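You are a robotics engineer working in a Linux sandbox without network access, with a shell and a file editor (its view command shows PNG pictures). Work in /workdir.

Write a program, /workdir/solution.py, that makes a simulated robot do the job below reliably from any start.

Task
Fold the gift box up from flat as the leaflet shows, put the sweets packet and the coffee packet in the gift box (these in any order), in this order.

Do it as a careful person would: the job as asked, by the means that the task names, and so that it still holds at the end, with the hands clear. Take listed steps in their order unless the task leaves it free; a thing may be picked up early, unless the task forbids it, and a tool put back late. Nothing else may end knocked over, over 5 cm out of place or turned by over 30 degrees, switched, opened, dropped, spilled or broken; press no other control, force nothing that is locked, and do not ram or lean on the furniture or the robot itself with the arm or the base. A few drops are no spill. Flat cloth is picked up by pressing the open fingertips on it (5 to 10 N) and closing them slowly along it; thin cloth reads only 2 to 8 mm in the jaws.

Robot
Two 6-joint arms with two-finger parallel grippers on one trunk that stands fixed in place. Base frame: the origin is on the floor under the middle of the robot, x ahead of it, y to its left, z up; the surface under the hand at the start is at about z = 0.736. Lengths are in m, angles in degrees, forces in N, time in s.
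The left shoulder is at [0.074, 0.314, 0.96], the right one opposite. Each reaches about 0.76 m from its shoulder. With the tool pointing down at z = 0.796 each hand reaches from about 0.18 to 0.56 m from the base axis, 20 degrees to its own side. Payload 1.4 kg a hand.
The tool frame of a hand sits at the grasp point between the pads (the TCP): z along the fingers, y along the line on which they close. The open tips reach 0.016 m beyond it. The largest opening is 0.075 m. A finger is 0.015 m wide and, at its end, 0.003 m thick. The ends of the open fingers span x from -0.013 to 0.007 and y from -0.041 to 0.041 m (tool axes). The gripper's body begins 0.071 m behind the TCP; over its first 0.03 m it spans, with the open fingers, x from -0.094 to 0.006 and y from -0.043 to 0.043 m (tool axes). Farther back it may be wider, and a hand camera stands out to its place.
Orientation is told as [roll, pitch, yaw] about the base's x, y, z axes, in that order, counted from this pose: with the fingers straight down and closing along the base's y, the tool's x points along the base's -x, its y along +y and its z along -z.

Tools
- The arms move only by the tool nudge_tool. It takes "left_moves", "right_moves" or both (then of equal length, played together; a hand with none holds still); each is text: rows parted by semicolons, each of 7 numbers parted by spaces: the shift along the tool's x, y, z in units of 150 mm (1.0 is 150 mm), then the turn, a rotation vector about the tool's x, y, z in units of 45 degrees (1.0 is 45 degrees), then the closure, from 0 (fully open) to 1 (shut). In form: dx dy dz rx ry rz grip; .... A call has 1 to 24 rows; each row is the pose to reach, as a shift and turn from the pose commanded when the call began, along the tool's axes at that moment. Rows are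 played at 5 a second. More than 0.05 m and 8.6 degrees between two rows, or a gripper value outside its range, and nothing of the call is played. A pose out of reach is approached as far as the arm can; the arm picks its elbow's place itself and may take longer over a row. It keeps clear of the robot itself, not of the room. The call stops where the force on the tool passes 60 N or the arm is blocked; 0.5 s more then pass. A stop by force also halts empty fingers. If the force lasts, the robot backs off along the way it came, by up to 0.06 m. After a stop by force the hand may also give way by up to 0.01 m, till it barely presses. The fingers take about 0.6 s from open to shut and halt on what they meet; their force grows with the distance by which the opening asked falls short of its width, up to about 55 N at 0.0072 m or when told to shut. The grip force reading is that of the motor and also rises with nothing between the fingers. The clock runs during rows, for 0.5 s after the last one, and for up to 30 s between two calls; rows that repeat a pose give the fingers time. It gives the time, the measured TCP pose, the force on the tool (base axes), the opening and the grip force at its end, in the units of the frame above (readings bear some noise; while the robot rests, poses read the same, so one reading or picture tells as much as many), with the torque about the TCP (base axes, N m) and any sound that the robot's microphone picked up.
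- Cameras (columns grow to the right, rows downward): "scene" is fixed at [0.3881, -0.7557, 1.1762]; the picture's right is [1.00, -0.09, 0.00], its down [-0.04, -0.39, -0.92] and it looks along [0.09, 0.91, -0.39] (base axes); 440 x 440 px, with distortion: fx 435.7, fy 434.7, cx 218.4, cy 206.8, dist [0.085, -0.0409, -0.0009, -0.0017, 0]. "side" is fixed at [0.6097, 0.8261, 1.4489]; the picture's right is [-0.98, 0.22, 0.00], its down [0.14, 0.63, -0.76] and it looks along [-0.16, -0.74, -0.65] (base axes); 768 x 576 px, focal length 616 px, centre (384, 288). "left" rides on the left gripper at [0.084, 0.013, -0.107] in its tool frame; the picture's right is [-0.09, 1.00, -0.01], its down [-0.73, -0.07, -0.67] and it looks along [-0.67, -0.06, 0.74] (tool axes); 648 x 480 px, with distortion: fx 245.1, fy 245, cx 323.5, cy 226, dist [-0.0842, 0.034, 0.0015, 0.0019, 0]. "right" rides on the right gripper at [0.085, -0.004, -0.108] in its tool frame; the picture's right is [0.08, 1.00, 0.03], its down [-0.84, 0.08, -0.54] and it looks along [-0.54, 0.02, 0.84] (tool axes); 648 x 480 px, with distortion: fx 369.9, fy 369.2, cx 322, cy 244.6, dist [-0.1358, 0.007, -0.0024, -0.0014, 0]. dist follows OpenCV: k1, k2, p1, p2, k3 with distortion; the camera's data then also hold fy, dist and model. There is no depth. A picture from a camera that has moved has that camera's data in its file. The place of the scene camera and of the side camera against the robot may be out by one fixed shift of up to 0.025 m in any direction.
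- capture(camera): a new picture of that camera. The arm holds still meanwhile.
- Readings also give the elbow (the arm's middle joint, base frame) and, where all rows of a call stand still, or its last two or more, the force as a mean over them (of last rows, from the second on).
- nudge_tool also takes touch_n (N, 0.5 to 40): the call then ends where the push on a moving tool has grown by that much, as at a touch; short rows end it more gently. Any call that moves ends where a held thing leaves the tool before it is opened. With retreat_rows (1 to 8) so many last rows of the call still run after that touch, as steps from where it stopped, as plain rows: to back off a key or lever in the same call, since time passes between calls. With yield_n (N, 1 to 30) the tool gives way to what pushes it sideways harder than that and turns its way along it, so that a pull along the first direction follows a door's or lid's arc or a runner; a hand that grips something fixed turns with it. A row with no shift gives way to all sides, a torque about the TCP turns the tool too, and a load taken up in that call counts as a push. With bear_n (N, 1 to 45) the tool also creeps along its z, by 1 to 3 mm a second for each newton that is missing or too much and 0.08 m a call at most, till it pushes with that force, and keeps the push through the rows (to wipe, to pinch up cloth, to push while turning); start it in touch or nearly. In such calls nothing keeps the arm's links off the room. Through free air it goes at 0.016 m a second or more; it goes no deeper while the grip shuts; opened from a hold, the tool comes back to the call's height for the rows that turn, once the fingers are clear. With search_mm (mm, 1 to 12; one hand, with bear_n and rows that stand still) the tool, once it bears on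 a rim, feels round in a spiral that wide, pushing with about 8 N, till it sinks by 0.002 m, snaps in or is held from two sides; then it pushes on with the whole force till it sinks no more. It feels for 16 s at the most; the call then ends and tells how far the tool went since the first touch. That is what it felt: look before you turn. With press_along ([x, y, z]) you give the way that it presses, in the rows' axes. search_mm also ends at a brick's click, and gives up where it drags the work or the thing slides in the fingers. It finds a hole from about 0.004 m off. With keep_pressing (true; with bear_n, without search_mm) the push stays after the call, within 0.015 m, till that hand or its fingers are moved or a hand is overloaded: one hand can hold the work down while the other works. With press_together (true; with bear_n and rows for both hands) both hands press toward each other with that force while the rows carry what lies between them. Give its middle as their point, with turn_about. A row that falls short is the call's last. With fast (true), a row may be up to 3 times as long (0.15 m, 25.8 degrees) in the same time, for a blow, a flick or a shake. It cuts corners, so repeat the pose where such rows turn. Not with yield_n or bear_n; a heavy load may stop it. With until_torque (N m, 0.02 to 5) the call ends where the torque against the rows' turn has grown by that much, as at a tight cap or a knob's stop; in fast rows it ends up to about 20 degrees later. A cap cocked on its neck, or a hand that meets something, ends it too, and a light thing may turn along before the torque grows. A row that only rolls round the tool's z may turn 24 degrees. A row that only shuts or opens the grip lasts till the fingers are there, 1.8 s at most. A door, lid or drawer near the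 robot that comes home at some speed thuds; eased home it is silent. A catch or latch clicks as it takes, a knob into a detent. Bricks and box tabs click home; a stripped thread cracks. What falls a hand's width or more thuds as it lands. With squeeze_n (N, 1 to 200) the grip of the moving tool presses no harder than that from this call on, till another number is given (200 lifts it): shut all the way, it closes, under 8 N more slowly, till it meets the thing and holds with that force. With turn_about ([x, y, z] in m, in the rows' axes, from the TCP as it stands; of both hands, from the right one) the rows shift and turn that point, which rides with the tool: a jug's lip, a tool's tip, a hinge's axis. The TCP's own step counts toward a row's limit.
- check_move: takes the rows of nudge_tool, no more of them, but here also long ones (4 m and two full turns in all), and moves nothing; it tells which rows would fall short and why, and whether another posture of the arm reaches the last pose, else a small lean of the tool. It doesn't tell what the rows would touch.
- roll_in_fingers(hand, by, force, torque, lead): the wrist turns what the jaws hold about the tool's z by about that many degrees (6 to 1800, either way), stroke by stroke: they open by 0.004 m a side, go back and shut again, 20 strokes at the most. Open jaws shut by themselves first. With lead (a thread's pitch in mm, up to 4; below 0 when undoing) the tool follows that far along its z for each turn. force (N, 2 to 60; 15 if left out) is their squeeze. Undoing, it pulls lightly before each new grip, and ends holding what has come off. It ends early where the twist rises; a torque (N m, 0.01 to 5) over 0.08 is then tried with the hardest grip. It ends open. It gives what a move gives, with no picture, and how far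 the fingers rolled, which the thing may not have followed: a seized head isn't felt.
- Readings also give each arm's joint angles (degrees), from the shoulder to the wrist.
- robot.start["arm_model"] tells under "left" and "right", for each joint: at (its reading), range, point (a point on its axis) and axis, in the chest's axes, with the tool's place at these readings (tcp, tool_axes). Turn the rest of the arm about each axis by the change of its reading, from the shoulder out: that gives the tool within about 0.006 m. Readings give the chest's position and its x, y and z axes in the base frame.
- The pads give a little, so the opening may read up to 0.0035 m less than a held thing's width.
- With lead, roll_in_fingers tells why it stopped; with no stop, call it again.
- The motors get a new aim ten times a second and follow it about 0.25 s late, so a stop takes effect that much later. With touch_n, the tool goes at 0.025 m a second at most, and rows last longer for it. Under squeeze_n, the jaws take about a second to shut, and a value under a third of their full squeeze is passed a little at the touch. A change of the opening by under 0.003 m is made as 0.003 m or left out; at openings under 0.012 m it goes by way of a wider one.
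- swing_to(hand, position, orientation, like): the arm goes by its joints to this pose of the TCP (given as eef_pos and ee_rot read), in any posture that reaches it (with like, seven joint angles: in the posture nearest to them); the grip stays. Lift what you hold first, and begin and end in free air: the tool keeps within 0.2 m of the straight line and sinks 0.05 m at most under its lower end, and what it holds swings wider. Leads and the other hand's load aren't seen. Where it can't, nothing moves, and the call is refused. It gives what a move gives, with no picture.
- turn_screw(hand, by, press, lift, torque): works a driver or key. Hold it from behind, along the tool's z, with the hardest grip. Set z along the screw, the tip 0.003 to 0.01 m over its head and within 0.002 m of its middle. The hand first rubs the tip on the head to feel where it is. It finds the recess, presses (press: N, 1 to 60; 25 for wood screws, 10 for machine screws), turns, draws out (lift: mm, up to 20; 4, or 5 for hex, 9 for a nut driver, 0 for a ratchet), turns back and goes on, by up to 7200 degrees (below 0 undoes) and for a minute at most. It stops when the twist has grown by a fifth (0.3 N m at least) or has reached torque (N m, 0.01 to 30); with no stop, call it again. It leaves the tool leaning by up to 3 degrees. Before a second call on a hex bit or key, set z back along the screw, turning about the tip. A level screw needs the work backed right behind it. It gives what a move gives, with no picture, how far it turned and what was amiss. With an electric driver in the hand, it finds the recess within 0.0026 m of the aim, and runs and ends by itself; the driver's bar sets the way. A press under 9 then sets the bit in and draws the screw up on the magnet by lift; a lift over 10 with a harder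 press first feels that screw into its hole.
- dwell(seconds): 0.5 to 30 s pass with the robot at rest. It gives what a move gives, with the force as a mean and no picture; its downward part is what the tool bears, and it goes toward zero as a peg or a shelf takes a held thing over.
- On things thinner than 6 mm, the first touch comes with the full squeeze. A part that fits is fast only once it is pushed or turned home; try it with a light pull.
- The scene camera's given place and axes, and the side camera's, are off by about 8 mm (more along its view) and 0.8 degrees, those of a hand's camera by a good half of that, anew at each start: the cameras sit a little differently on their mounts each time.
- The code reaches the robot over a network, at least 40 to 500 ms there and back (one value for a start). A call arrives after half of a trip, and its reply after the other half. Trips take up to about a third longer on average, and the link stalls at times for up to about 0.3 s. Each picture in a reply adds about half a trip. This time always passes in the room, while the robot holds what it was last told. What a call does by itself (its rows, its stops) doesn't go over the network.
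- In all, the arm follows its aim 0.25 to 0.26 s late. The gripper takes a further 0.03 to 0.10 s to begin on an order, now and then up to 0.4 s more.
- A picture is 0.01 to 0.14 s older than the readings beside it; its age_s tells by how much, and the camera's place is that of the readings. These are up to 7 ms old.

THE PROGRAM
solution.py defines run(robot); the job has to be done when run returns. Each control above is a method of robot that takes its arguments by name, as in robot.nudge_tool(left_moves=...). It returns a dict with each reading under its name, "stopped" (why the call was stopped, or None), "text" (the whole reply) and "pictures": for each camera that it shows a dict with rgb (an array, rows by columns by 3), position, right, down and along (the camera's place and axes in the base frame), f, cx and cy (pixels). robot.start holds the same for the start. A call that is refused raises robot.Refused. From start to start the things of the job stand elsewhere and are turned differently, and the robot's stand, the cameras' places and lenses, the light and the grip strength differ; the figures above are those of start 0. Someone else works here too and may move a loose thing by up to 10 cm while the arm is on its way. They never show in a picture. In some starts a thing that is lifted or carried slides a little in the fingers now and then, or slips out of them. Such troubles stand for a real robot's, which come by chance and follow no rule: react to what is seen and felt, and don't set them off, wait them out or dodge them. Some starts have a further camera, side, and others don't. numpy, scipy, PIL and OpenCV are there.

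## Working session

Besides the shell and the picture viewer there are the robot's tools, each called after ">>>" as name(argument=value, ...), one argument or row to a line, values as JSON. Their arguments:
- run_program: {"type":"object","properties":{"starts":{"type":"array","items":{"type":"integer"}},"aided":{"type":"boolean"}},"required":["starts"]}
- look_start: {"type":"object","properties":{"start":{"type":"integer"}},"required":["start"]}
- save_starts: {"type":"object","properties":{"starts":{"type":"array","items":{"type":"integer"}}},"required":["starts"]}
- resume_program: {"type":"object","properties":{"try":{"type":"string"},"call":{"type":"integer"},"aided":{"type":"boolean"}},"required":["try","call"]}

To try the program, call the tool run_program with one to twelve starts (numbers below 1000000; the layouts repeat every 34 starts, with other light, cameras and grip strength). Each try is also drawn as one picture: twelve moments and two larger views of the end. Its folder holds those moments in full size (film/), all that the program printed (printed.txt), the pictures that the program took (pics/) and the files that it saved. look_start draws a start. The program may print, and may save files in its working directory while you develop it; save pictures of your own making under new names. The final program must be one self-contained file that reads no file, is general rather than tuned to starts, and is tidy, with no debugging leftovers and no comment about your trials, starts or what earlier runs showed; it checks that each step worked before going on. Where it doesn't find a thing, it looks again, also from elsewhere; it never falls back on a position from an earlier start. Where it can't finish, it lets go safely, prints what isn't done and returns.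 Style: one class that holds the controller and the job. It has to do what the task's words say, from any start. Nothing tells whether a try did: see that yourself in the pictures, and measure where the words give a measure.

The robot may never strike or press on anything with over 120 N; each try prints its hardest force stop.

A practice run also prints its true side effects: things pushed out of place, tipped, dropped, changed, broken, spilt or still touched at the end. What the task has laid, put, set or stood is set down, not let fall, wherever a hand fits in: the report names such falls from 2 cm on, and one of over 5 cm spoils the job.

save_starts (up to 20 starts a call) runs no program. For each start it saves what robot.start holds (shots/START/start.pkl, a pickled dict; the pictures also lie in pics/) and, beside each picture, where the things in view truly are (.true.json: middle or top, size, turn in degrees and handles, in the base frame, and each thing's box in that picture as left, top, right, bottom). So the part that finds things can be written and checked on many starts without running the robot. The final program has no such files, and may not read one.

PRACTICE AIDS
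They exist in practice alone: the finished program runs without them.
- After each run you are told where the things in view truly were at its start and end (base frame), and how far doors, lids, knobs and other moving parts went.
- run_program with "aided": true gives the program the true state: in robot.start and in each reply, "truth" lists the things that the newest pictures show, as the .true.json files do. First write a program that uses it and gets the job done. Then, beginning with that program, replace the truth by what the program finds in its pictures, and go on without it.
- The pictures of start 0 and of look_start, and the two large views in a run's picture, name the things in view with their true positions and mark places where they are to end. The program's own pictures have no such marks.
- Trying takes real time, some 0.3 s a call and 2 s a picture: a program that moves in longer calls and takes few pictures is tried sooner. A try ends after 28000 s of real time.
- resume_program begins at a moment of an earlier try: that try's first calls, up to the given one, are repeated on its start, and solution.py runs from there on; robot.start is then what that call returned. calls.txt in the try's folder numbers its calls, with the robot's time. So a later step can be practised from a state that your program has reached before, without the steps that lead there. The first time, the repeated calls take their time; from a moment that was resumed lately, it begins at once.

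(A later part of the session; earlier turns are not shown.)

```bash
cd /workdir && cat src/a_base.py src/b_arms.py
```

```text
"""Folds the flat gift box up and puts the sweets packet and the coffee packet into it.

Lengths are in mm, angles in degrees and forces in N. The box frame lies on the table under the
middle of the box's floor: x runs across the box away from the robot, y along it to the left.
A side (of the box, and the hand that works there) is LEFT or RIGHT, a long wall is NEAR or FAR.
"""
import re
from itertools import product
from types import SimpleNamespace

import cv2
import numpy as np
from scipy.spatial.transform import Rotation

LEFT, RIGHT = SIDES = 1, -1
NEAR, FAR = WALLS = -1, 1
SIDE_NAME = {LEFT: "left", RIGHT: "right"}
WALL_NAME = {NEAR: "near", FAR: "far"}
X, Y, Z = np.eye(3)
RAD = np.pi / 180

# The arms: what each joint yields to a load, and how far it trails its aim by friction.
MOVING_JOINTS = [0, 1, 3, 4, 5, 6]
STIFFNESS = np.array([80, 80, 80, 20, 10, 10]) * 1000 * RAD ** 2
TRAIL_UP = np.array([0.42, 1.0, 0.95, 1.3, 1.22, 1.0])
TRAIL_DOWN = -np.array([0.42, 1.65, 1.05, 1.5, 1.25, 1.1])
OPEN = 75
TIP = 16 * Z
TIP_CORNERS = np.array([(5.5, -39.5, 14.5), (5.5, 39.5, 14.5)])
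TABLE_HEIGHT = 736

# The blank: where its creases lie, and how far its flaps reach.
CARD = 3
WALL_CREASE, WALL_HEIGHT = 66.5, 58.5
EAR_CREASE = 104.8
END_CREASE, END_HEIGHT, END_TOP = 108.3, 58, 6.7

# How far outside a flat wall's edge a finger is set down, at one try after another.
EDGE_MARGINS = 4, 7, 4, 2, 9

PACKETS = {"sweets": (95, 50, 30), "coffee": (86, 48, 34)}


def sin(angle):
    return np.sin(angle * RAD)


def cos(angle):
    return np.cos(angle * RAD)


def tan(angle):
    return np.tan(angle * RAD)


def length(vectors):
    return np.linalg.norm(vectors, axis=-1)


def unit(vectors):
    return vectors / (length(vectors)[..., None] + 1e-12)


def rot(vector):
    """The matrix of a turn about a vector, by as many degrees as it is long."""
    return cv2.Rodrigues(np.asarray(vector, float) * RAD)[0]


def rot_vector(turn):
    return Rotation.from_matrix(turn).as_rotvec(degrees=True)


def pose(place, turn=np.eye(3)):
    frame = np.eye(4)
    frame[:3, :3], frame[:3, 3] = turn, place
    return frame


def pose_from_axes(metres, axes):
    left, _, right = np.linalg.svd(np.transpose(axes))
    return pose(np.multiply(metres, 1000), left @ right)


def inverse(frame):
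    return pose(-frame[:3, :3].T @ frame[:3, 3], frame[:3, :3].T)


def carry(frame, points):
    return np.asarray(points) @ frame[:3, :3].T + frame[:3, 3]


def hinged(point, vector):
    """The motion of a turn about a line through a point."""
    turn = rot(vector)
    return pose(point - turn @ point, turn)


def difference(first, second):
    """Shift and turn from one pose to another, in the axes of the first."""
    change = inverse(first) @ second
    return change[:3, 3], rot_vector(change[:3, :3])


def between(first, second, share):
    shift, turn = difference(first, second)
    return first @ pose(shift * share, rot(turn * share))


def slide_twists(axes):
    return np.hstack([axes, np.zeros_like(axes)])


def turn_twists(points, axes):
    return np.hstack([np.cross(points, axes), axes]) * RAD


def wrenches(points, forces):
    """Forces at points, in the form whose product with a twist is the work done along it."""
    return np.hstack([forces, np.cross(points, forces)])


def facing(yaw, pitch=0):
    """A tool orientation: fingers down, then pitched away from the hand's camera."""
    return rot(yaw * Z) @ rot(-pitch * Y) @ np.diag([-1.0, 1, -1])


def across(side, pitch=20):
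    """The orientation in which a hand's jaws close across the box, its camera on its own side."""
    return facing(-side * 90, pitch)


def fingertip(finger, opening):
    return TIP + finger * opening / 2 * Y


def key(place, turn, opening=None, force=(0, 0, 0), point=TIP):
    """A way point: a point of the tool at a place, where it pushes with a force."""
    return SimpleNamespace(pose=pose(place - turn @ point, turn), opening=opening,
                           force=np.array(force, float), point=point)


def changed(original, **changes):
    return SimpleNamespace(**{**vars(original), **changes})


def raised(way_point, height, **changes):
    """A way point moved straight up, without its push."""
    return changed(way_point, pose=pose(height * Z) @ way_point.pose, force=0 * Z, **changes)


def blank_panels():
    """The panels of the flat blank, each with its outline and the crease to its parent."""
    panels = {}

    def add(name, parent, point, axis, outline, mirror):
        corners = cv2.convexHull(np.float32(outline) * np.float32(mirror))[:, 0]
        panels[name] = SimpleNamespace(
            parent=parent, point=point + CARD / 2 * Z, axis=axis,
            corners=np.c_[corners, np.full(len(corners), CARD / 2)],
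            creases=panels[parent].creases + [name] if parent else [])

    def strip(start, end, half_width, end_half_width):
        return [(-half_width, start), (half_width, start), (end_half_width, end), (-end_half_width, end)]

    add("floor", None, 0 * Z, Z, strip(-END_CREASE, END_CREASE, WALL_CREASE, WALL_CREASE), (1, 1))
    for wall in WALLS:
        outline = list(product((WALL_CREASE, WALL_CREASE + WALL_HEIGHT), (-105.5, 105.5)))
        add(("wall", wall), "floor", wall * WALL_CREASE * X, -wall * Y, outline, (wall, 1))
        for side in SIDES:
            outline = [(70, 105), (123, 105), (120.5, 144), (107, 168), (70, 168)]
            add(("ear", wall, side), ("wall", wall), side * EAR_CREASE * Y, side * X, outline, (wall, side))
    for side in SIDES:
        parent, start = "floor", END_CREASE
        for part, size, widths in (("outer", END_HEIGHT, (67.5, 67.5)), ("top", END_TOP, (64, 64)),
                                   ("inner", 57.5, (64, 61.5))):
            add((part, side), parent, side * start * Y, side * X, strip(start, start + size, *widths), (1, side))
            parent, start = (part, side), start + size
    return panels


def rim_points(panels, spacing=7):
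    """Points along the rims of all panels, with their directions and whether the card is cut there."""
    rows = []
    for index, (name, panel) in enumerate(panels.items()):
        creases = [other for other in panels.values() if other is panel or other.parent == name]
        for start, end in zip(panel.corners, np.roll(panel.corners, -1, axis=0)):
            count = int(length(end - start) / spacing)
            cut = all(length(np.cross((start + end) / 2 - crease.point, crease.axis)) > 2 for crease in creases)
            rows += [(start + (end - start) * (i + 0.5) / count, unit(end - start), index, cut)
                     for i in range(count)]
    place, along, panel, cut = map(np.array, zip(*rows))
    return SimpleNamespace(place=place, along=along, panel=panel, cut=cut)


def estimate_layout(panels):
    """Where each estimated quantity lies in the state vector, and how uncertain it is at first."""
    spreads = {"box": [100, 100, 30], "table": [8]}
    spreads.update({name: [0.3] for name, panel in panels.items() if panel.parent})
    for side in SIDES:
        spreads["mount", side] = [3.5, 3.5, 6] + [0.45] * 3
        spreads["offsets", side] = [0.8, 0.8, 1.2, 2.2, 2, 2]
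        spreads["play", side] = [0.22, 0.18, 0.22, 0.3, 0.3, 0.3]
    for camera in ("scene", "side"):
        spreads["mount", camera] = [16] * 3 + [0.8] * 3
    ends = np.cumsum([len(spread) for spread in spreads.values()])
    slots = {name: np.arange(end - len(spread), end) for (name, spread), end in zip(spreads.items(), ends)}
    return slots, np.concatenate(list(spreads.values()))


PANELS = blank_panels()
RIM = rim_points(PANELS)
SLOT, FIRST_SPREAD = estimate_layout(PANELS)


def project(view, camera, points):
    """The pixels of points for a camera frame; points out of the lens's field land far outside."""
    x, y, depth = np.moveaxis(carry(inverse(camera), points), -1, 0)
    x, y = x / np.maximum(depth, 1), y / np.maximum(depth, 1)
    k1, k2, p1, p2, k3 = view.distortion
    r2 = x * x + y * y
    gain = 1 + k1 * r2 + k2 * r2 ** 2 + k3 * r2 ** 3
    bent = np.stack([x * gain + 2 * p1 * x * y + p2 * (r2 + 2 * x * x),
                     y * gain + 2 * p2 * x * y + p1 * (r2 + 2 * y * y)], axis=-1)
    in_field = (depth > 10) & (r2 < 3.5) & (1 + 3 * k1 * r2 + 5 * k2 * r2 ** 2 > 0.15)
    return np.where(in_field[..., None], view.centre + view.focal * bent, -1000)


def sample(image, pixels):
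    """The values of an image on a two-dimensional array of pixels; zero outside it."""
    return cv2.remap(np.asarray(image, np.float32), pixels.astype(np.float32), None, cv2.INTER_LINEAR)


def disc(radius):
    return cv2.getStructuringElement(cv2.MORPH_ELLIPSE, (2 * int(radius) + 1,) * 2)


class GiftBoxPacker:
    """The controller of both arms, the estimate of what lies where, and the job."""

    def __init__(self, robot):
        self.robot = robot
        self.reading = robot.start
        self.arms = {side: self.describe_arm(side) for side in SIDES}
        self.fixed_cameras = [name for name in ("scene", "side") if name in robot.start["pictures"]]
        self.state = np.zeros(len(FIRST_SPREAD))
        self.state[SLOT["table"]] = TABLE_HEIGHT
        self.covariance = np.diag(FIRST_SPREAD ** 2)
        self.whites = {}
        self.doubts = {}
        self.views = []
        self.packets = {}
        self.table_edge = None
        self.holder = None
        self.anchor = None
        self.margins = EDGE_MARGINS
        self.carried = None
        self.packed = set()
        self.clicks = 0
        self.locked = set()
        for side in SIDES:
            self.take_up_reading(side)

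    # ---------------------------------------------------------------- kinematics

    def describe_arm(self, side):
        model = self.robot.start["arm_model"][SIDE_NAME[side]]
        picture = self.robot.start["pictures"][SIDE_NAME[side]]
        chest = np.array(self.robot.start["chest position"])
        angles, limits, points, axes = (np.array(model[name], float)[MOVING_JOINTS]
                                        for name in ("at", "range", "point", "axis"))
        camera = pose_from_axes(picture["position"], [picture[name] for name in ("right", "down", "along")])
        return SimpleNamespace(angles=angles, limits=limits.T, points=(points + chest) * 1000, axes=unit(axes),
                               tool=pose_from_axes(model["tcp"] + chest, model["tool_axes"]),
                               camera=inverse(self.read_pose(side)) @ camera,
                               bias=np.zeros(6), trail=np.zeros(6), opening=OPEN)

    def forward(self, side, joints):
        """The tool pose at these joint angles, and the twist of each joint."""
        arm = self.arms[side]
        frame, points, axes = np.eye(4), [], []
        for point, axis, angle in zip(arm.points, arm.axes, joints - arm.angles):
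            points.append(carry(frame, point))
            axes.append(frame[:3, :3] @ axis)
            frame = frame @ hinged(point, axis * angle)
        return frame @ arm.tool, turn_twists(points, axes)

    def backward(self, side, goal, joints, margin=3):
        """The joint angles near the given ones that come closest to a pose, and by how much they miss."""
        low, high = self.arms[side].limits + np.outer((1, -1), (1, 1, 4, 1, 1, 1)) * margin
        joints = np.clip(joints, low, high)
        for _ in range(40):
            tool, twists = self.forward(side, joints)
            error = np.r_[goal[:3, 3] - tool[:3, 3], rot_vector(goal[:3, :3] @ tool[:3, :3].T)]
            slope = np.hstack([twists[:, :3] + np.cross(twists[:, 3:], tool[:3, 3]), twists[:, 3:] / RAD])
            damping = 5e-4 * (1 + length(error) ** 1.5) * np.eye(6)
            step = np.linalg.solve(slope @ slope.T + damping, slope @ error)
            slope[(joints <= low) & (step < 0) | (joints >= high) & (step > 0)] = 0
            step = np.linalg.solve(slope @ slope.T + damping, slope @ error)
            if np.abs(step).max() < 0.002:
                break
            joints = np.clip(joints + step * min(1, 23 / np.abs(step).max()), low, high)
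        return joints, length(error)

    def posture(self, side, goal):
        """Like backward, from the postures in which the arm works over the table."""
        options = []
        for wrist in (0, -90, 90):
            options.append(self.backward(side, goal, np.array([-side * 25, 50, 50, 30, 90, wrist])))
            if options[-1][1] < 0.2:
                break
        return min(options, key=lambda option: option[1])

    def reaches(self, side, *way_points):
        return all(self.posture(side, way_point.pose)[1] < 1 for way_point in way_points)

    def leaning(self, side, turn, places, point=TIP):
        """An orientation, leant outward by as little as lets the hand reach all these places."""
        outward = unit((places[0] - self.arms[side].points[0]) * (1, 1, 0))
        for lean in range(0, 61, 6):
            leant = rot(lean * np.cross(outward, Z)) @ turn
            if self.reaches(side, *(key(place + 12 * outward, leant, point=point) for place in places)):
                return leant
        raise RuntimeError(f"the {SIDE_NAME[side]} hand does not reach that far")

    def read(self, side, quantity):
        return np.array(self.reading[f"{SIDE_NAME[side]}_{quantity}"], float)

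    def read_pose(self, side):
        turn = Rotation.from_euler("xyz", self.read(side, "ee_rot"), degrees=True).as_matrix()
        return pose(self.read(side, "eef_pos") * 1000, turn @ facing(0))

    def read_joints(self, side):
        return self.backward(side, self.read_pose(side), self.read(side, "joint angles")[MOVING_JOINTS], 0)[0]

    def width(self, side):
        return float(self.read(side, "width")) * 1000

    def offsets(self, side):
        """What has to be added to an arm's joint readings to give the true angles."""
        return self.state[SLOT["offsets", side]]

    def tool(self, side):
        """Where the tool truly is."""
        return self.forward(side, self.read_joints(side) + self.offsets(side))[0]

    def aim(self, side, **changes):
        """The way point that a hand was last sent to."""
        arm = self.arms[side]
        last = SimpleNamespace(pose=self.forward(side, arm.goal + self.offsets(side))[0],
                               opening=arm.opening, force=arm.force, point=arm.point)
        return changed(last, **changes)

    def last_order(self, side):
        return self.aim(side, pose=self.forward(side, self.arms[side].motors)[0])

    def lag(self, side):
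        return carry(self.aim(side).pose, TIP) - carry(self.tool(side), TIP)

    # ---------------------------------------------------------------- motion

    def take_up_reading(self, side):
        """Goes on from where an arm is, when it is not known how far its last order was played."""
        arm = self.arms[side]
        arm.goal = self.read_joints(side)
        arm.motors = arm.goal + arm.bias + 0.7 * arm.trail
        arm.push, arm.force, arm.point = np.zeros(6), 0 * Z, TIP

    def plan(self, side, way_points):
        """Motor aims that lead the joints by their friction and by what the wanted push bends them."""
        arm = changed(self.arms[side])
        reached = self.read_joints(side) + arm.push
        arm.trail = np.clip(arm.motors - arm.bias - reached, TRAIL_DOWN, TRAIL_UP)
        orders = [self.last_order(side)]
        for way_point in way_points:
            joints, miss = self.backward(side, way_point.pose, arm.goal + self.offsets(side))
            if miss > 20:
                raise RuntimeError(f"a pose is out of the {SIDE_NAME[side]} arm's reach")
            tool, twists = self.forward(side, joints)
            arm.goal = joints - self.offsets(side)
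            arm.opening, arm.force, arm.point = way_point.opening, way_point.force, way_point.point
            arm.push = twists @ wrenches(carry(tool, arm.point), arm.force) / STIFFNESS
            travel = arm.goal + arm.push - reached
            moving = np.abs(travel) > 0.08
            arm.trail = np.where(moving, np.where(travel > 0, TRAIL_UP, TRAIL_DOWN), arm.trail)
            reached = reached + travel * moving
            arm.motors = np.clip(arm.goal + arm.push + arm.trail + arm.bias, *(arm.limits + [[0.6], [-0.6]]))
            orders.append(changed(way_point, pose=self.forward(side, arm.motors)[0]))
        return arm, orders

    @staticmethod
    def subdivide(paths, step, turn_step, force_step):
        """Cuts the legs of both hands' paths into equally many short pieces."""
        pieces = {side: [] for side in paths}
        for leg in range(max(map(len, paths.values())) - 1):
            legs = {side: (path + path[-1:] * (leg + 2))[leg:leg + 2] for side, path in paths.items()}
            count = max(np.max(length([*difference(start.pose, end.pose), end.force - start.force])
                               / (step, turn_step, force_step)) for start, end in legs.values())
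            for (side, (start, end)), share in product(legs.items(), np.linspace(0, 1, int(count) + 2)[1:]):
                pieces[side].append(SimpleNamespace(
                    pose=between(start.pose, end.pose, share),
                    **{name: (1 - share) * getattr(start, name) + share * getattr(end, name)
                       for name in ("opening", "force", "point")}))
        return pieces

    def move_both(self, paths, step=25, turn_step=6, force_step=4, hold=0, free=False, **options):
        """Leads the hands through their way points; a free move teaches what the joints fall short by."""
        whole = {side: [self.aim(side)] for side in paths}
        for side, path in paths.items():
            for way_point in path:
                kept = way_point.opening is None
                whole[side].append(changed(way_point, opening=whole[side][-1].opening) if kept else way_point)
        before = {side: self.read_joints(side) for side in paths}
        plans = {side: self.plan(side, pieces)
                 for side, pieces in self.subdivide(whole, step, turn_step, force_step).items()}
        self.arms.update({side: arm for side, (arm, _) in plans.items()})
        self.play({side: orders + orders[-1:] * hold for side, (_, orders) in plans.items()}, options)
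        for side in paths if free else ():
            arm, joints = self.arms[side], self.read_joints(side)
            arm.bias = arm.bias + 0.7 * np.clip(arm.goal - joints, -1.7, 1.7) * (np.abs(joints - before[side]) > 0.3)

    def play(self, orders, options):
        """Sends motor aims to the robot, the first of each hand being the one that it holds now."""
        rows = {side: orders[side][:1] + pieces for side, pieces in self.subdivide(orders, 48, 8.3, np.inf).items()}
        while max(map(len, rows.values())) > 1:
            moves = {f"{SIDE_NAME[side]}_moves": "; ".join(self.row_text(path[0], row) for row in path[1:25])
                     for side, path in rows.items()}
            try:
                self.reading = self.listen(self.robot.nudge_tool(**moves, **options))
                trouble = "would meet" in self.reading["text"] and "the robot is in its own way"
            except self.robot.Refused as refusal:
                trouble = f"a move was refused: {refusal}"
            if trouble:
                for side in rows:
                    self.take_up_reading(side)
                raise RuntimeError(trouble)
            if self.reading["stopped"]:
                self.handle_stop(rows)
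                break
            rows = {side: path[24:] for side, path in rows.items()}

    def handle_stop(self, rows):
        """A stop takes both arms' aims back. If a flap has merely come off a finger, they are sent again."""
        lost_touch = re.search(r"row (\d+).*left the tool", self.reading["stopped"])
        if not lost_touch or self.carried is not None:
            for side in SIDES:
                self.take_up_reading(side)
                self.arms[side].motors = self.arms[side].goal
            raise RuntimeError(self.reading["stopped"])
        rest = {side: [self.last_order(side)] for side in SIDES}
        rest.update({side: path[min(int(lost_touch[1]), len(path) - 1):] for side, path in rows.items()})
        self.play({side: [changed(path[0], pose=self.read_pose(side)), *path] for side, path in rest.items()}, {})

    def listen(self, reply):
        self.clicks += reply["text"].partition("heard:")[2].partition("\n")[0].count("click")
        return reply

    @staticmethod
    def row_text(origin, order):
        shift, turn = difference(origin.pose, order.pose)
        numbers = *(shift / 150), *(turn / 45), np.clip(1 - order.opening / OPEN, 0, 1)
        return " ".join(f"{number:.5f}" for number in numbers)

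    def move(self, side, *way_points, **options):
        self.move_both({side: way_points}, **options)

    def travel(self, goals):
        """Through free air: the fingertips go straight, the wrists turn as their joints allow."""
        paths = {}
        for side, goal in goals.items():
            joints = self.arms[side].goal + self.offsets(side), self.posture(side, goal.pose)[0]
            tips = carry(self.aim(side).pose, TIP), carry(goal.pose, TIP)
            paths[side] = [key(tip, self.forward(side, angles)[0][:3, :3], goal.opening)
                           for tip, angles in zip(np.linspace(*tips, 6)[1:-1], np.linspace(*joints, 6)[1:-1])]
            paths[side].append(goal)
        self.move_both(paths, step=40, turn_step=8, hold=1, squeeze_n=200)

    def grip(self, side, opening, **options):
        """Opens or shuts the jaws, and waits until they have come to rest."""
        for _ in range(8):
            before = self.width(side)
            self.move(side, self.aim(side, opening=opening), hold=2, **options)
            if min(abs(self.width(side) - before), abs(self.width(side) - opening)) < 1.5:
                break

    def rise(self, side, height, **changes):
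        """Takes the fingertips straight up to a height over the table, if they are lower."""
        missing = self.table() + height - carry(self.aim(side).pose, TIP)[2]
        self.move(side, raised(self.aim(side), max(missing, 0), **changes))

    def synchronise(self, side):
        """Gives an arm in free air an absolute aim, which the later relative moves count from."""
        arm = self.arms[side]
        joints = self.read_joints(side)
        goal = self.forward(side, joints)[0]
        angles = Rotation.from_matrix(goal[:3, :3] @ facing(0)).as_euler("xyz", degrees=True)
        try:
            self.reading = self.listen(self.robot.swing_to(
                hand=SIDE_NAME[side], position=(goal[:3, 3] / 1000).tolist(), orientation=angles.tolist()))
        except self.robot.Refused:
            return
        arm.goal, arm.motors, arm.bias = joints, joints, np.zeros(6)
```

```bash
cd /workdir && cat src/c_sight.py
```

```text
    # ---------------------------------------------------------------- the estimate

    def table(self):
        return self.state[SLOT["table"]][0]

    def angle(self, *crease):
        return self.state[SLOT[crease]][0]

    def place(self):
        """The x, y and yaw of the box."""
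        return self.state[SLOT["box"]]

    def on_table(self, place):
        return pose((place[0], place[1], self.table()), rot(place[2] * Z))

    def assume(self, name, value, spread):
        """Replaces what is known of a quantity."""
        slot = SLOT[name]
        self.state[slot] = value
        self.covariance[slot] = self.covariance[:, slot] = 0
        self.covariance[slot, slot] = np.square(spread)

    def doubt(self, creases, likely, possible):
        """Notes that some creases have been worked on: the next look tries all their possible angles."""
        if not self.is_locked(creases[0]):
            self.doubts[tuple(creases)] = possible
            for crease, angle in zip(creases, likely):
                self.assume(crease, angle, 30)

    def is_locked(self, crease):
        """The tabs of an end hold its own creases, and those of the long walls."""
        return bool(self.locked) if crease[0] == "wall" else crease[-1] in self.locked

    def note_locked(self, side):
        self.locked.add(side)
        self.doubts = {creases: angles for creases, angles in self.doubts.items() if not self.is_locked(creases[0])}
        for crease in filter(self.is_locked, list(PANELS)[1:]):
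            self.assume(crease, {"top": 83, "inner": 96}.get(crease[0], 89), 1)

    def panel_frames(self):
        """The frame of each panel, and the twists by which the estimated quantities move it."""
        box = self.on_table(self.place())
        twists = np.zeros((len(self.state), 6))
        twists[SLOT["box"]] = slide_twists(X), slide_twists(Y), turn_twists(box[:3, 3], Z)
        twists[SLOT["table"]] = slide_twists(Z)
        found = {"floor": (box, twists)}
        for name, panel in list(PANELS.items())[1:]:
            frame, twists = found[panel.parent][0], found[panel.parent][1].copy()
            twists[SLOT[name]] = turn_twists(carry(frame, panel.point), frame[:3, :3] @ panel.axis)
            found[name] = frame @ hinged(panel.point, panel.axis * self.angle(*name)), twists
        return [np.array(part) for part in zip(*found.values())]

    def camera(self, view):
        """The true frame of a view's camera, and the twists by which the estimated quantities move it."""
        frame, twists = view.frame, np.zeros((len(self.state), 6))
        if view.name in SIDES:
            joints = view.joints + self.offsets(view.name) + self.state[SLOT["play", view.name]]
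            tool, joint_twists = self.forward(view.name, joints)
            frame = tool @ self.arms[view.name].camera
            twists[SLOT["offsets", view.name]] = twists[SLOT["play", view.name]] = joint_twists
        shift, turn = self.state[SLOT["mount", view.name]].reshape(2, 3)
        frame = frame @ pose(shift, rot(turn))
        axes = frame[:3, :3].T
        twists[SLOT["mount", view.name]] = *slide_twists(axes), *turn_twists(frame[:3, 3], axes)
        return frame, twists

    def update(self, prior, findings, reach):
        """One robust least-squares step from the prior state; gives the covariance that goes with it."""
        slopes, errors, spreads = (np.concatenate([getattr(finding, name) for finding in findings])
                                   for name in ("slopes", "errors", "spreads"))
        weighted = slopes.T / (spreads ** 2 * (1 + (errors / (reach / 4 + spreads / 4)) ** 2))
        known = np.linalg.inv(self.covariance)
        covariance = np.linalg.inv(known + weighted @ slopes)
        self.state += covariance @ (weighted @ errors - known @ (self.state - prior))
        return (covariance + covariance.T) / 2

    # ---------------------------------------------------------------- pictures

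    def capture(self, name):
        camera = SIDE_NAME.get(name, name)
        return self.view(name, self.listen(self.robot.capture(camera=camera))["pictures"][camera])

    def view(self, name, picture):
        """The lens and place of a picture, and maps of its colours relative to the grey of the table."""
        view = SimpleNamespace(
            name=name, tips=None, distortion=picture.get("dist", np.zeros(5)),
            focal=np.array([picture["f"], picture.get("fy", picture["f"])]),
            centre=np.array([picture["cx"], picture["cy"]]),
            frame=pose_from_axes(picture["position"], [picture[axis] for axis in ("right", "down", "along")]))
        if name in SIDES:
            tool = view.frame @ inverse(self.arms[name].camera)
            view.joints = self.backward(name, tool, self.read_joints(name), 0)[0]
        rgb = cv2.GaussianBlur(np.float32(picture["rgb"]), (0, 0), 0.7)
        grid = np.array([list(product(range(300, 600, 10), range(-450, 450, 10), [self.table()]))])
        greys = sample(rgb, project(view, self.camera(view)[0], grid))[0]
        greys = greys[(greys[:, 0] < 1.35 * greys[:, 1]) & (greys[:, 1] > 45)]
        if len(greys) > 60:
            self.whites[name] = np.median(greys[greys[:, 1] > 0.6 * np.percentile(greys[:, 1], 80)], axis=0)
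        red, green, blue = np.moveaxis(rgb / self.whites.get(name, 150), -1, 0)
        view.light = np.maximum(red, green)
        view.chroma = red - green
        redness = view.chroma / (red + green + 0.12)
        blueness = (blue - green) / (blue + green + 0.12)
        lit = view.light > 0.3

        def evidence(mask):
            return np.float32(np.where(mask, 1, -1 * lit))

        def patches(mask):
            return cv2.morphologyEx(np.uint8(mask), cv2.MORPH_CLOSE, disc(2))

        pink = (redness < 0.36) & (blueness > -0.2 * redness) & (blueness < 1.4 * redness) & (red > 0.4)
        view.colours = {"box": evidence(redness > 0.29),
                        "sweets": sum(evidence(patches(pink & (redness > least))) for least in (0.033, 0.06)) / 2,
                        "coffee": evidence(patches((redness < -0.055) & (blueness < 0.04)))}
        around = disc(4 if name in SIDES else 2)
        closed = cv2.morphologyEx(redness, cv2.MORPH_CLOSE, around)
        brighter = cv2.morphologyEx(green, cv2.MORPH_TOPHAT, around) / (green + 0.05)
        view.cuts = np.minimum((closed - redness) / (np.abs(closed) + 0.05), brighter) * (closed > 0.29)
        if name in SIDES and self.table_edge is None:
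            view.tips = self.find_fingertips(view)
        return view

    def find_fingertips(self, view):
        """The pixels of the two dark, open fingertips in a hand's picture."""
        mount = self.arms[view.name].camera
        size = int(view.focal[0] * 0.14)
        tips = []
        for left, top in np.int32(project(view, mount, TIP_CORNERS) - size):
            window = view.light[max(top, 0):top + 3 * size, max(left, 0):left + 2 * size]
            if window.shape != (3 * size, 2 * size):
                return None
            dark, bright = np.percentile(window[2 * size:], 15), np.percentile(window[:size // 2], 30)
            mask = cv2.morphologyEx(np.uint8(window < (dark + bright) / 2), cv2.MORPH_OPEN, np.ones((3, 3)))
            count, labels, stats, _ = cv2.connectedComponentsWithStats(mask)
            if count < 2 or bright < dark + 0.25:
                return None
            rows, columns = np.nonzero(labels == 1 + stats[1:, cv2.CC_STAT_AREA].argmax())
            if rows.min() < 3:
                return None
            tips.append((left + columns[rows <= rows.min() + 2].mean(), top + rows.min() - 0.5))
        return np.array(tips)

    @staticmethod
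    def point_finding(view, camera, points, pixels, twists, spread):
        """How far some points lie from the pixels at which they were seen."""
        shown = project(view, camera, points)
        slopes = np.stack([project(view, camera, points + axis) - shown for axis in (X, Y, Z)], -1).reshape(-1, 3)
        good = (length(slopes) > 0) & (length(slopes) < 100) & (pixels.ravel() > -1000)
        return SimpleNamespace(slopes=(wrenches(np.repeat(points, 2, axis=0), unit(slopes)) @ twists.T)[good],
                               errors=(pixels - shown).ravel()[good] / length(slopes[good]),
                               spreads=np.full(good.sum(), spread))

    def fingertip_finding(self, view):
        camera, twists = self.camera(view)
        slot = SLOT["mount", view.name]
        shift, turn = self.state[slot].reshape(2, 3)
        tool = camera @ inverse(self.arms[view.name].camera @ pose(shift, rot(turn)))
        twists[np.setdiff1d(range(len(twists)), slot)] = 0
        return self.point_finding(view, camera, carry(tool, TIP_CORNERS), view.tips, -twists, 1.5)

    def edge_finding(self, view, reach, skipped=()):
        """How far the visible rims of the box lie from the picture's edges.

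        Against the table a rim shows as a step out of the red, against other card as the light line
        of its cut edge.
        """
        frames, twists = self.panel_frames()
        camera, camera_twists = self.camera(view)
        eye = camera[:3, 3]
        turns = frames[RIM.panel, :3, :3]
        points = np.einsum("nij,nj->ni", turns, RIM.place) + frames[RIM.panel, :3, 3]
        along, normal, sight = np.einsum("nij,nj->ni", turns, RIM.along), turns[:, :, 2], unit(eye - points)
        front = np.sign(np.sum(normal * sight, axis=1, keepdims=True))
        outward = unit(np.cross(along, sight)) * front
        distance = length(eye - points)
        beside = points + outward * np.maximum(4.5, 3 * distance / view.focal[0])[:, None]
        backed = np.isfinite(self.first_hit(frames, eye, beside))
        cut_shows = RIM.cut & (np.sum(np.cross(along, normal) * sight, axis=1) > 0.3)
        trusted = np.array([not set(panel.creases) & set(skipped) for panel in PANELS.values()])
        used = (self.first_hit(frames, eye, points) > distance - 2.5) & (cut_shows | ~backed) & trusted[RIM.panel]
        points = points + CARD / 2 * normal * front * ~backed[:, None]

        pixels = project(view, camera, points)
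        direction = project(view, camera, points + outward) - pixels
        scale = np.clip(length(direction), 0.1, 5)
        span = int(min(2 * reach * scale.max(), 90)) + 3
        steps = np.arange(-span, span + 1) / 2

        def profile(image, shift=0):
            return sample(image, pixels[:, None] + unit(direction)[:, None] * (steps + shift)[:, None])

        colour = view.colours["box"]
        fall = (profile(view.chroma, -1) - profile(view.chroma, 1)) / (np.abs(profile(view.chroma, -3)) + 0.05)
        fall *= (profile(colour, -3) > 0.5) & (profile(colour, 3) < -0.5)
        share = np.abs(steps) / np.maximum(reach * scale, 1.5)[:, None]
        response = np.where(backed[:, None], profile(view.cuts), fall / 2) * (share <= 1) * (1 - 0.3 * share)
        found = used & (response.max(axis=1) > 0.1)
        in_sight = (np.abs(profile(colour, -3) * profile(colour, 3)) > 0.2)[:, span]
        missed = used & ~found & in_sight
        slopes = np.einsum("nk,nsk->ns", wrenches(points, outward)[found], twists[RIM.panel[found]] - camera_twists)
        return SimpleNamespace(slopes=slopes, errors=(steps[response.argmax(axis=1)] / scale)[found],
                               spreads=3 * np.hypot(0.6 / scale[found], 0.7),
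                               found=found.sum(), missed=np.where(backed, 0.3, 1)[missed].sum())

    @staticmethod
    def first_hit(frames, eye, points):
        """How far rays from an eye toward some points go until they meet a panel."""
        nearest, rays = np.full(len(points), np.inf), unit(points - eye)
        for frame, panel in zip(frames, PANELS.values()):
            start, ways = carry(inverse(frame), eye), rays @ frame[:3, :3]
            distance = (CARD / 2 - start[2]) / (ways[:, 2] + 1e-12)
            inward = np.cross(Z, np.roll(panel.corners, -1, axis=0) - panel.corners)
            inside = ((start + ways * distance[:, None]) @ inward.T >= np.sum(panel.corners * inward, axis=1)).all(1)
            nearest = np.where(inside & (distance > 0), np.minimum(nearest, distance), nearest)
        return nearest

    def match(self, views, colour, solids, guess, span, turn_span, cell=4):
        """The place near a guess at which a thing best covers its colour, and how well (1 for each view)."""
        extent = length(np.vstack(solids)).max()
        size, shifts = int((extent + 120) / cell), int(span / cell)
        steps = np.arange(-size - shifts, size + shifts + 1) * cell
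        grid = np.concatenate(np.meshgrid(guess[0] + steps, guess[1] + steps, self.table()), axis=-1)
        cameras = [self.camera(view)[0] for view in views]
        maps = [sample(view.colours[colour], project(view, camera, grid)) for view, camera in zip(views, cameras)]
        best, best_score = guess, -np.inf
        for yaw in guess[2] + np.linspace(-turn_span, turn_span, 2 * int(turn_span * RAD * extent / cell / 3.5) + 3):
            scores = 0
            for camera, evidence in zip(cameras, maps):
                eye, stencil = camera[:3, 3], np.zeros((2 * size + 1,) * 2, np.float32)
                for solid in solids:
                    rays = carry(self.on_table((*guess[:2], yaw)), solid) - eye
                    shadow = eye + rays * (self.table() - eye[2]) / np.minimum(rays[:, 2:], -20)
                    corners = np.int32(((shadow[:, :2] - guess[:2]) / cell + size) * 16)
                    cv2.fillConvexPoly(stencil, cv2.convexHull(corners), 1, shift=4)
                stencil = 2 * stencil - cv2.dilate(stencil, disc(extent / 7 / cell))
                scores = scores + cv2.matchTemplate(evidence, stencil / np.abs(stencil).sum(), cv2.TM_CCORR)
            _, score, _, cells = cv2.minMaxLoc(scores)
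            if score > best_score:
                best, best_score = np.r_[guess[:2] + (np.array(cells) - shifts) * cell, yaw], score
        return best, best_score

    def match_box(self, views, span, turn_span):
        frames = self.panel_frames()[0]
        solids = [carry(inverse(frames[0]) @ frame, panel.corners) for frame, panel in zip(frames, PANELS.values())]
        return self.match(views, "box", solids, self.place(), span, turn_span)

    def locate_box(self, span=120, turn_span=24, aligning=False):
        """Fits the estimate to the newest views, and tells what share of the box's rims they show.

        While the cameras are still being aligned, each view is first searched by itself.
        """
        for side in SIDES:
            self.assume(("play", side), 0, FIRST_SPREAD[SLOT["play", side]])
        for crease in list(PANELS)[1:]:
            self.covariance[SLOT[crease], SLOT[crease]] += 9 * (self.angle(*crease) > 3 and not self.is_locked(crease))
        self.assume("box", self.match_box(self.views, span, turn_span)[0], (50, 50, 20))
        prior = self.state.copy()

        def refine(reach, skipped=()):
            edges = [self.edge_finding(view, reach, skipped) for view in self.views]
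            tips = [self.fingertip_finding(view) for view in self.views if view.tips is not None]
            return self.update(prior, edges + tips, reach)

        def tally(slot=None, angles=None):
            if slot is not None:
                self.state[slot] = angles
            edges = [self.edge_finding(view, 3) for view in self.views]
            return np.sum([(finding.found, finding.missed) for finding in edges], axis=0)

        if aligning:
            self.update(prior, [self.outline_finding(view) for view in self.views], 200)
            for reach in (24, 18, 14):
                refine(reach)
        for reach in (10, 7):
            refine(reach, sum(self.doubts, ()))
        for creases, possible in self.doubts.items():
            slot = np.concatenate([SLOT[crease] for crease in creases])
            self.state[slot] = prior[slot] = max(possible, key=lambda angles: tally(slot, angles) @ (1, -1))
        self.doubts = {}
        self.covariance = [refine(reach) for reach in (6, 4, 3)][-1]
        found, missed = tally()
        return found / (found + missed + 10)

    def outline_finding(self, view):
        """How far the blank lies from where one view alone shows it."""
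        seen, score = self.match_box([view], 100, 10)
        camera, camera_twists = self.camera(view)
        frames, twists = self.panel_frames()
        corners = PANELS["floor"].corners
        return self.point_finding(view, camera, carry(frames[0], corners),
                                  project(view, camera, carry(self.on_table(seen), corners)),
                                  twists[0] - camera_twists, 4 if score > 0.3 else 100)

    def locate_packet(self, name, views, guess, span):
        """Where the views show a packet best, and how well."""
        solid = np.array(list(product((-0.5, 0.5), (-0.5, 0.5), (0, 1)))) * PACKETS[name]
        rough = self.match(views, name, [solid], np.array(guess, float), span, 90)[0]
        closer = self.match(views, name, [solid], rough, 24, 90, cell=2)[0]
        return self.match(views, name, [solid], closer, 6, 9, cell=1)
```

```bash
cd /workdir && cat src/d_setup.py
```

```text
    # ---------------------------------------------------------------- looking

    def free_sides(self):
        return [side for side in SIDES if not self.holder or self.holder[0] != side]

    def lookout(self, side, x, y, turn, distance=200):
        """The way point from which a hand's camera sees a spot of the table beside the fingers."""
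        spot, in_view = np.array([x, y, self.table()]), np.array([47 - 0.36 * distance, 0, distance])
        return key(spot, self.leaning(side, turn, [spot], in_view), OPEN, point=in_view)

    def withdraw(self, goals):
        """Takes the hands up and to places in free air, and mends aims that have gone astray."""
        for side in goals:
            if carry(self.aim(side).pose, TIP)[2] < self.table() + 70:
                self.rise(side, 90)
        self.travel(goals)
        for side, goal in goals.items():
            if length(self.lag(side)) > 13:
                self.synchronise(side)
                self.move(side, goal, hold=1)

    def stand_aside(self, side):
        self.withdraw({side: self.lookout(side, 390, side * 260, across(side))})

    def take_views(self, turn=across, ahead=0, apart=110, distance=200):
        """Brings the free hands' cameras to bear on the box and takes pictures with all cameras."""
        x, y = np.clip(self.place()[:2], (340, -120), (470, 120))
        self.withdraw({side: self.lookout(side, x + ahead, y + side * apart, turn(side), distance)
                       for side in self.free_sides()})
        self.views = [self.capture(name) for name in self.fixed_cameras + self.free_sides()]

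    def look(self, **viewpoint):
        """Brings the estimate of the box up to date; failing that, searches widely from elsewhere."""
        self.take_views(**viewpoint)
        if self.fit_box(0.68):
            return
        for ahead, enough in () if self.holder else ((-40, 0.62), (40, 0.5)):
            self.take_views(lambda side: facing(0, 10), ahead, 150)
            if self.fit_box(enough, 240, 88):
                return
            for crease in set(list(PANELS)[1:]) - set(sum(self.doubts, ())):
                if self.angle(*crease) > 3:
                    self.doubt([crease], [self.angle(*crease)], range(0, 120, 4))
        raise RuntimeError("the box is not to be seen")

    def glance(self):
        """Checks, with the hands where they are, that the box still stands in its place."""
        self.views = [self.capture(name) for name in (*self.fixed_cameras, *SIDES)]
        self.fit_box(0.55)

    def fit_box(self, enough, *search, **options):
        """Fits the estimate to the newest views, and takes that back if too few rims bear it out."""
        before = self.state.copy(), self.covariance.copy(), self.doubts
        if self.locate_box(*search, **options) > enough:
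            if self.holder:
                self.anchor = (self.place() - carry(self.tool(self.holder[0]), TIP))[:2]
            return True
        self.state, self.covariance, self.doubts = before
        return False

    def calibrate(self):
        """Finds the blank, and learns from it how the cameras and the joint readings are off."""
        for side in SIDES:
            self.synchronise(side)
        self.assume("box", (420, 0, 0), (100, 100, 30))
        self.views = [self.view(name, self.robot.start["pictures"][name]) for name in self.fixed_cameras]
        for ahead, apart in ((0, 130), (-60, 200), (60, 200)):
            self.state[SLOT["box"]] = self.match_box(self.views, 260, 90)[0]
            self.take_views(lambda side: facing(0, 10), ahead, apart)
            if self.fit_box(0.55, aligning=True):
                break
        else:
            raise RuntimeError("the flat box is not to be seen")
        self.look(turn=lambda side: facing(-side * 45, 28), ahead=50, apart=70, distance=130)
        self.look(turn=lambda side: rot(-side * 30 * X) @ facing(0), ahead=-40, apart=110, distance=140)
        self.look(turn=lambda side: facing(-side * 60), apart=130, distance=110)

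    def find_packet(self, name):
        """Finds a packet in the newest views, or else by looking over the table."""
        for x, y in [(None, None)] * bool(self.views) + [(430, 290), (300, 250), (520, 200)]:
            if x:
                self.withdraw({side: self.lookout(side, x, side * y, facing(0, 10)) for side in SIDES})
                self.views = [self.capture(camera) for camera in (*self.fixed_cameras, *SIDES)]
            places = [self.locate_packet(name, self.views, (440, side * 290, 0), 310) for side in SIDES]
            place, score = max(places, key=lambda found: found[1])
            if score > 0.28 * len(self.views):
                self.packets[name] = place
                return
        raise RuntimeError(f"the {name} packet is not to be seen")

    def seen_in_box(self, name):
        """Tells whether the hands' newest views show the top of a packet inside the folded box."""
        if len(self.locked) < 2:
            return False
        top = np.array(list(product((-0.5, 0.5), (-0.5, 0.5), [1]))) * PACKETS[name] + CARD * Z
        place, score = self.match([view for view in self.views if view.name in SIDES], name, [top],
                                  self.place(), 90, 90, cell=2)
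        x, y, _ = carry(inverse(self.on_table(self.place())), place)
        self.note(f"inbox {name} {score:.2f} {x:.0f} {y:.0f}", LEFT)
        if score < 0.5 or abs(x) > WALL_CREASE - 15 or abs(y) > END_CREASE - 20:
            return False
        self.packets[name] = place
        return True

    def look_round(self):
        """Brings the box and both packets up to date."""
        self.look()
        self.packed = set(filter(self.seen_in_box, PACKETS))
        for name in PACKETS:
            if name not in self.packed:
                self.find_packet(name)

    def note_table_edge(self):
        """The table reaches at least as near to the robot as the things that lie on it."""
        corners = carry(self.on_table(self.place()), np.vstack([panel.corners for panel in PANELS.values()]))
        resting = np.vstack([corners, *self.packets.values()])
        self.table_edge = np.min(resting[:, 0] + 0.18 * np.abs(resting[:, 1]))

    # ---------------------------------------------------------------- making room

    def drag(self, side, start, end, press=0):
        """Brings the shut fingertips down at one place and draws them to another."""
        turn = self.leaning(side, facing(-side * 60, 15), [start, start + 55 * Z, end])
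        self.withdraw({side: key(end + 80 * Z, turn, 0)})
        self.move(side, key(start + 55 * Z, turn), free=True)
        self.move(side, key(start, turn), key(start, turn, force=-press * Z), key(end, turn, force=-press * Z),
                  step=10, hold=1)
        self.note("dragged", side)
        self.move(side, key(end - self.lag(side), turn), key(end + 10 * unit(start - end) + 20 * Z, turn))

    def pull_blank_nearer(self):
        """Slides the blank by a press on its middle or, if the fingers slip, by the edge of its end."""
        before = self.place()
        side = LEFT if before[1] > 0 else RIGHT
        self.stand_aside(-side)
        goal = self.station(side * max(60, self.sideways()))
        start, end = (carry(self.on_table(place), CARD * Z) for place in (before, goal))
        self.drag(side, start, end + 30 * unit(end - start), press=10)
        self.state[SLOT["box"][:2]] = (before + goal)[:2] / 2
        self.look()
        if length(self.place() - before) < 15:
            self.stand_aside(-side)
            self.drag(side, *carry(self.on_table(self.place()), [(85, side * 195, 0), (-15, side * 185, 0)]), press=6)
            self.look()

    def station(self, y=0, reserve=70):
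        """The place at which the box is worked on: within easy reach, its floor on the table."""
        return np.array([np.clip(self.table_edge + reserve, 390, 380 + reserve), y, 0])

    def sideways(self):
        """The farther out the box has to stay, the nearer it is drawn to the hand that raises a wall."""
        return 50 + 1.7 * (self.station()[0] - 390)

    def clear_of_work(self):
        """How far to the side a packet must keep from the middle to be out of the hands' way."""
        return max(315, 255 + self.sideways())

    def in_the_way(self, name):
        corners = np.array(list(product((-0.5, 0.5), repeat=3))) * PACKETS[name]
        return np.abs(carry(self.on_table(self.packets[name]), corners)[:, 1]).min() < self.clear_of_work()

    def put_aside(self, name):
        side = self.pick_up(name)
        start = self.packets[name]
        spot = np.array([max(390, self.table_edge + 130), side * (self.clear_of_work() + 53), 0])
        corner = np.array([spot[0], *start[1:]] if start[0] > spot[0] else [start[0], spot[1], start[2]])
        self.bring(name, side, [(start, 10), (corner, 10), (spot, 10)])
        self.set_down(name, side, spot, 0)
        self.look_under_hand(name, side)

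    # ---------------------------------------------------------------- the packets

    def grasp(self, side, place):
        """A way point with the jaws astride a packet, if the hand reaches one; turns the place to match."""
        bearing = np.arctan2(*(place - self.arms[side].points[0])[1::-1]) / RAD
        place[2] = (place[2] - bearing + 90) % 180 - 90 + bearing
        for pitch in (20, 10, 0, 30):
            way_point = key(np.r_[place[:2], self.table() + 9], facing(place[2], pitch), OPEN)
            if self.reaches(side, way_point, raised(way_point, 80)):
                return way_point
        return None

    def pull_nearer(self, name, side):
        """Hooks the shut fingers behind a packet and draws it toward the shoulder."""
        place = self.packets[name]
        way = (self.arms[side].points[0] - place) * (1, 1, 0)
        depth = np.abs(rot(-place[2] * Z) @ unit(way)) @ PACKETS[name] / 2
        behind = np.r_[place[:2], self.table() + 14] - unit(way) * (depth + 18)
        self.drag(side, behind, behind + unit(way) * (length(way) - 420))
        self.views = []
        self.find_packet(name)

    def look_under_hand(self, name, side):
        """Finds a packet anew with the camera of the hand over it; tells how far it was from its place."""
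        self.state[SLOT["play", side]] = 0
        before = self.packets[name]
        self.packets[name], score = self.locate_packet(name, [self.capture(side)], before, 40)
        if score < 0.35:
            self.views = []
            self.find_packet(name)
            return np.inf
        return length((self.packets[name] - before)[:2])

    def pick_up(self, name):
        """Takes hold of a packet, and tells with which hand."""
        for _ in range(6):
            side = LEFT if self.packets[name][1] > 0 else RIGHT
            grasp = self.grasp(side, self.packets[name])
            self.stand_aside(-side)
            if not grasp:
                self.pull_nearer(name, side)
                continue
            self.withdraw({side: self.lookout(side, 400, self.packets[name][1], facing(0, 10))})
            self.travel({side: raised(grasp, 65)})
            if self.look_under_hand(name, side) < 15 and self.grasp(side, self.packets[name]):
                break
        else:
            raise RuntimeError(f"the {name} packet cannot be reached")
        grasp = self.grasp(side, self.packets[name])
        self.travel({side: raised(grasp, 55)})
        self.move(side, raised(grasp, 36), free=True)
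        self.move(side, raised(grasp, 10), step=8, hold=1)
        self.note('lowered', side)
        if self.lag(side)[2] < -7:
            raise RuntimeError(f"a finger came down on the {name} packet")
        self.move(side, grasp, step=8)
        self.grip(side, 0, squeeze_n=12)
        self.note("gripped", side)
        if self.width(side) < 20:
            raise RuntimeError(f"the {name} packet is not in the jaws")
        self.carried = inverse(self.on_table(self.packets[name])) @ grasp.pose
        return side

    def bring(self, name, side, stops, **options):
        """Carries the held packet through places, each at its height over the table."""
        self.move(side, *(self.aim(side, pose=pose(height * Z) @ self.on_table(place) @ self.carried)
                          for place, height in stops), **options)
        self.packets[name] = np.array(stops[-1][0], float)
        if self.width(side) < 20:
            raise RuntimeError(f"the {name} packet has slipped out")

    def set_down(self, name, side, place, height):
        self.bring(name, side, [(place, height - 4)], step=5, hold=1)
        self.note("set down", side)
        self.carried = None
        self.grip(side, min(OPEN, self.width(side) + 16))
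        self.rise(side, 75)
        self.grip(side, OPEN)

    def pack(self, name):
        """Lays a packet across the box, in the half that is free."""
        side = half = self.pick_up(name)
        for other in self.packed:
            half = -np.sign(carry(inverse(self.on_table(self.place())), self.packets[other])[1])

        def along_box(y):
            return np.r_[carry(self.on_table(self.place()), y * Y)[:2], self.place()[2]]

        self.glance()
        beside = along_box(side * 190)
        self.bring(name, side, [(np.r_[beside[0], self.packets[name][1:]], 10), (beside, 10), (beside, 78)])
        self.bring(name, side, [(along_box(half * 45), 78)], free=True)
        self.glance()
        self.bring(name, side, [(along_box(half * 45), 78), (along_box(half * 45), 12)], step=12)
        self.set_down(name, side, along_box(half * 45), CARD)
        self.look_round()
```

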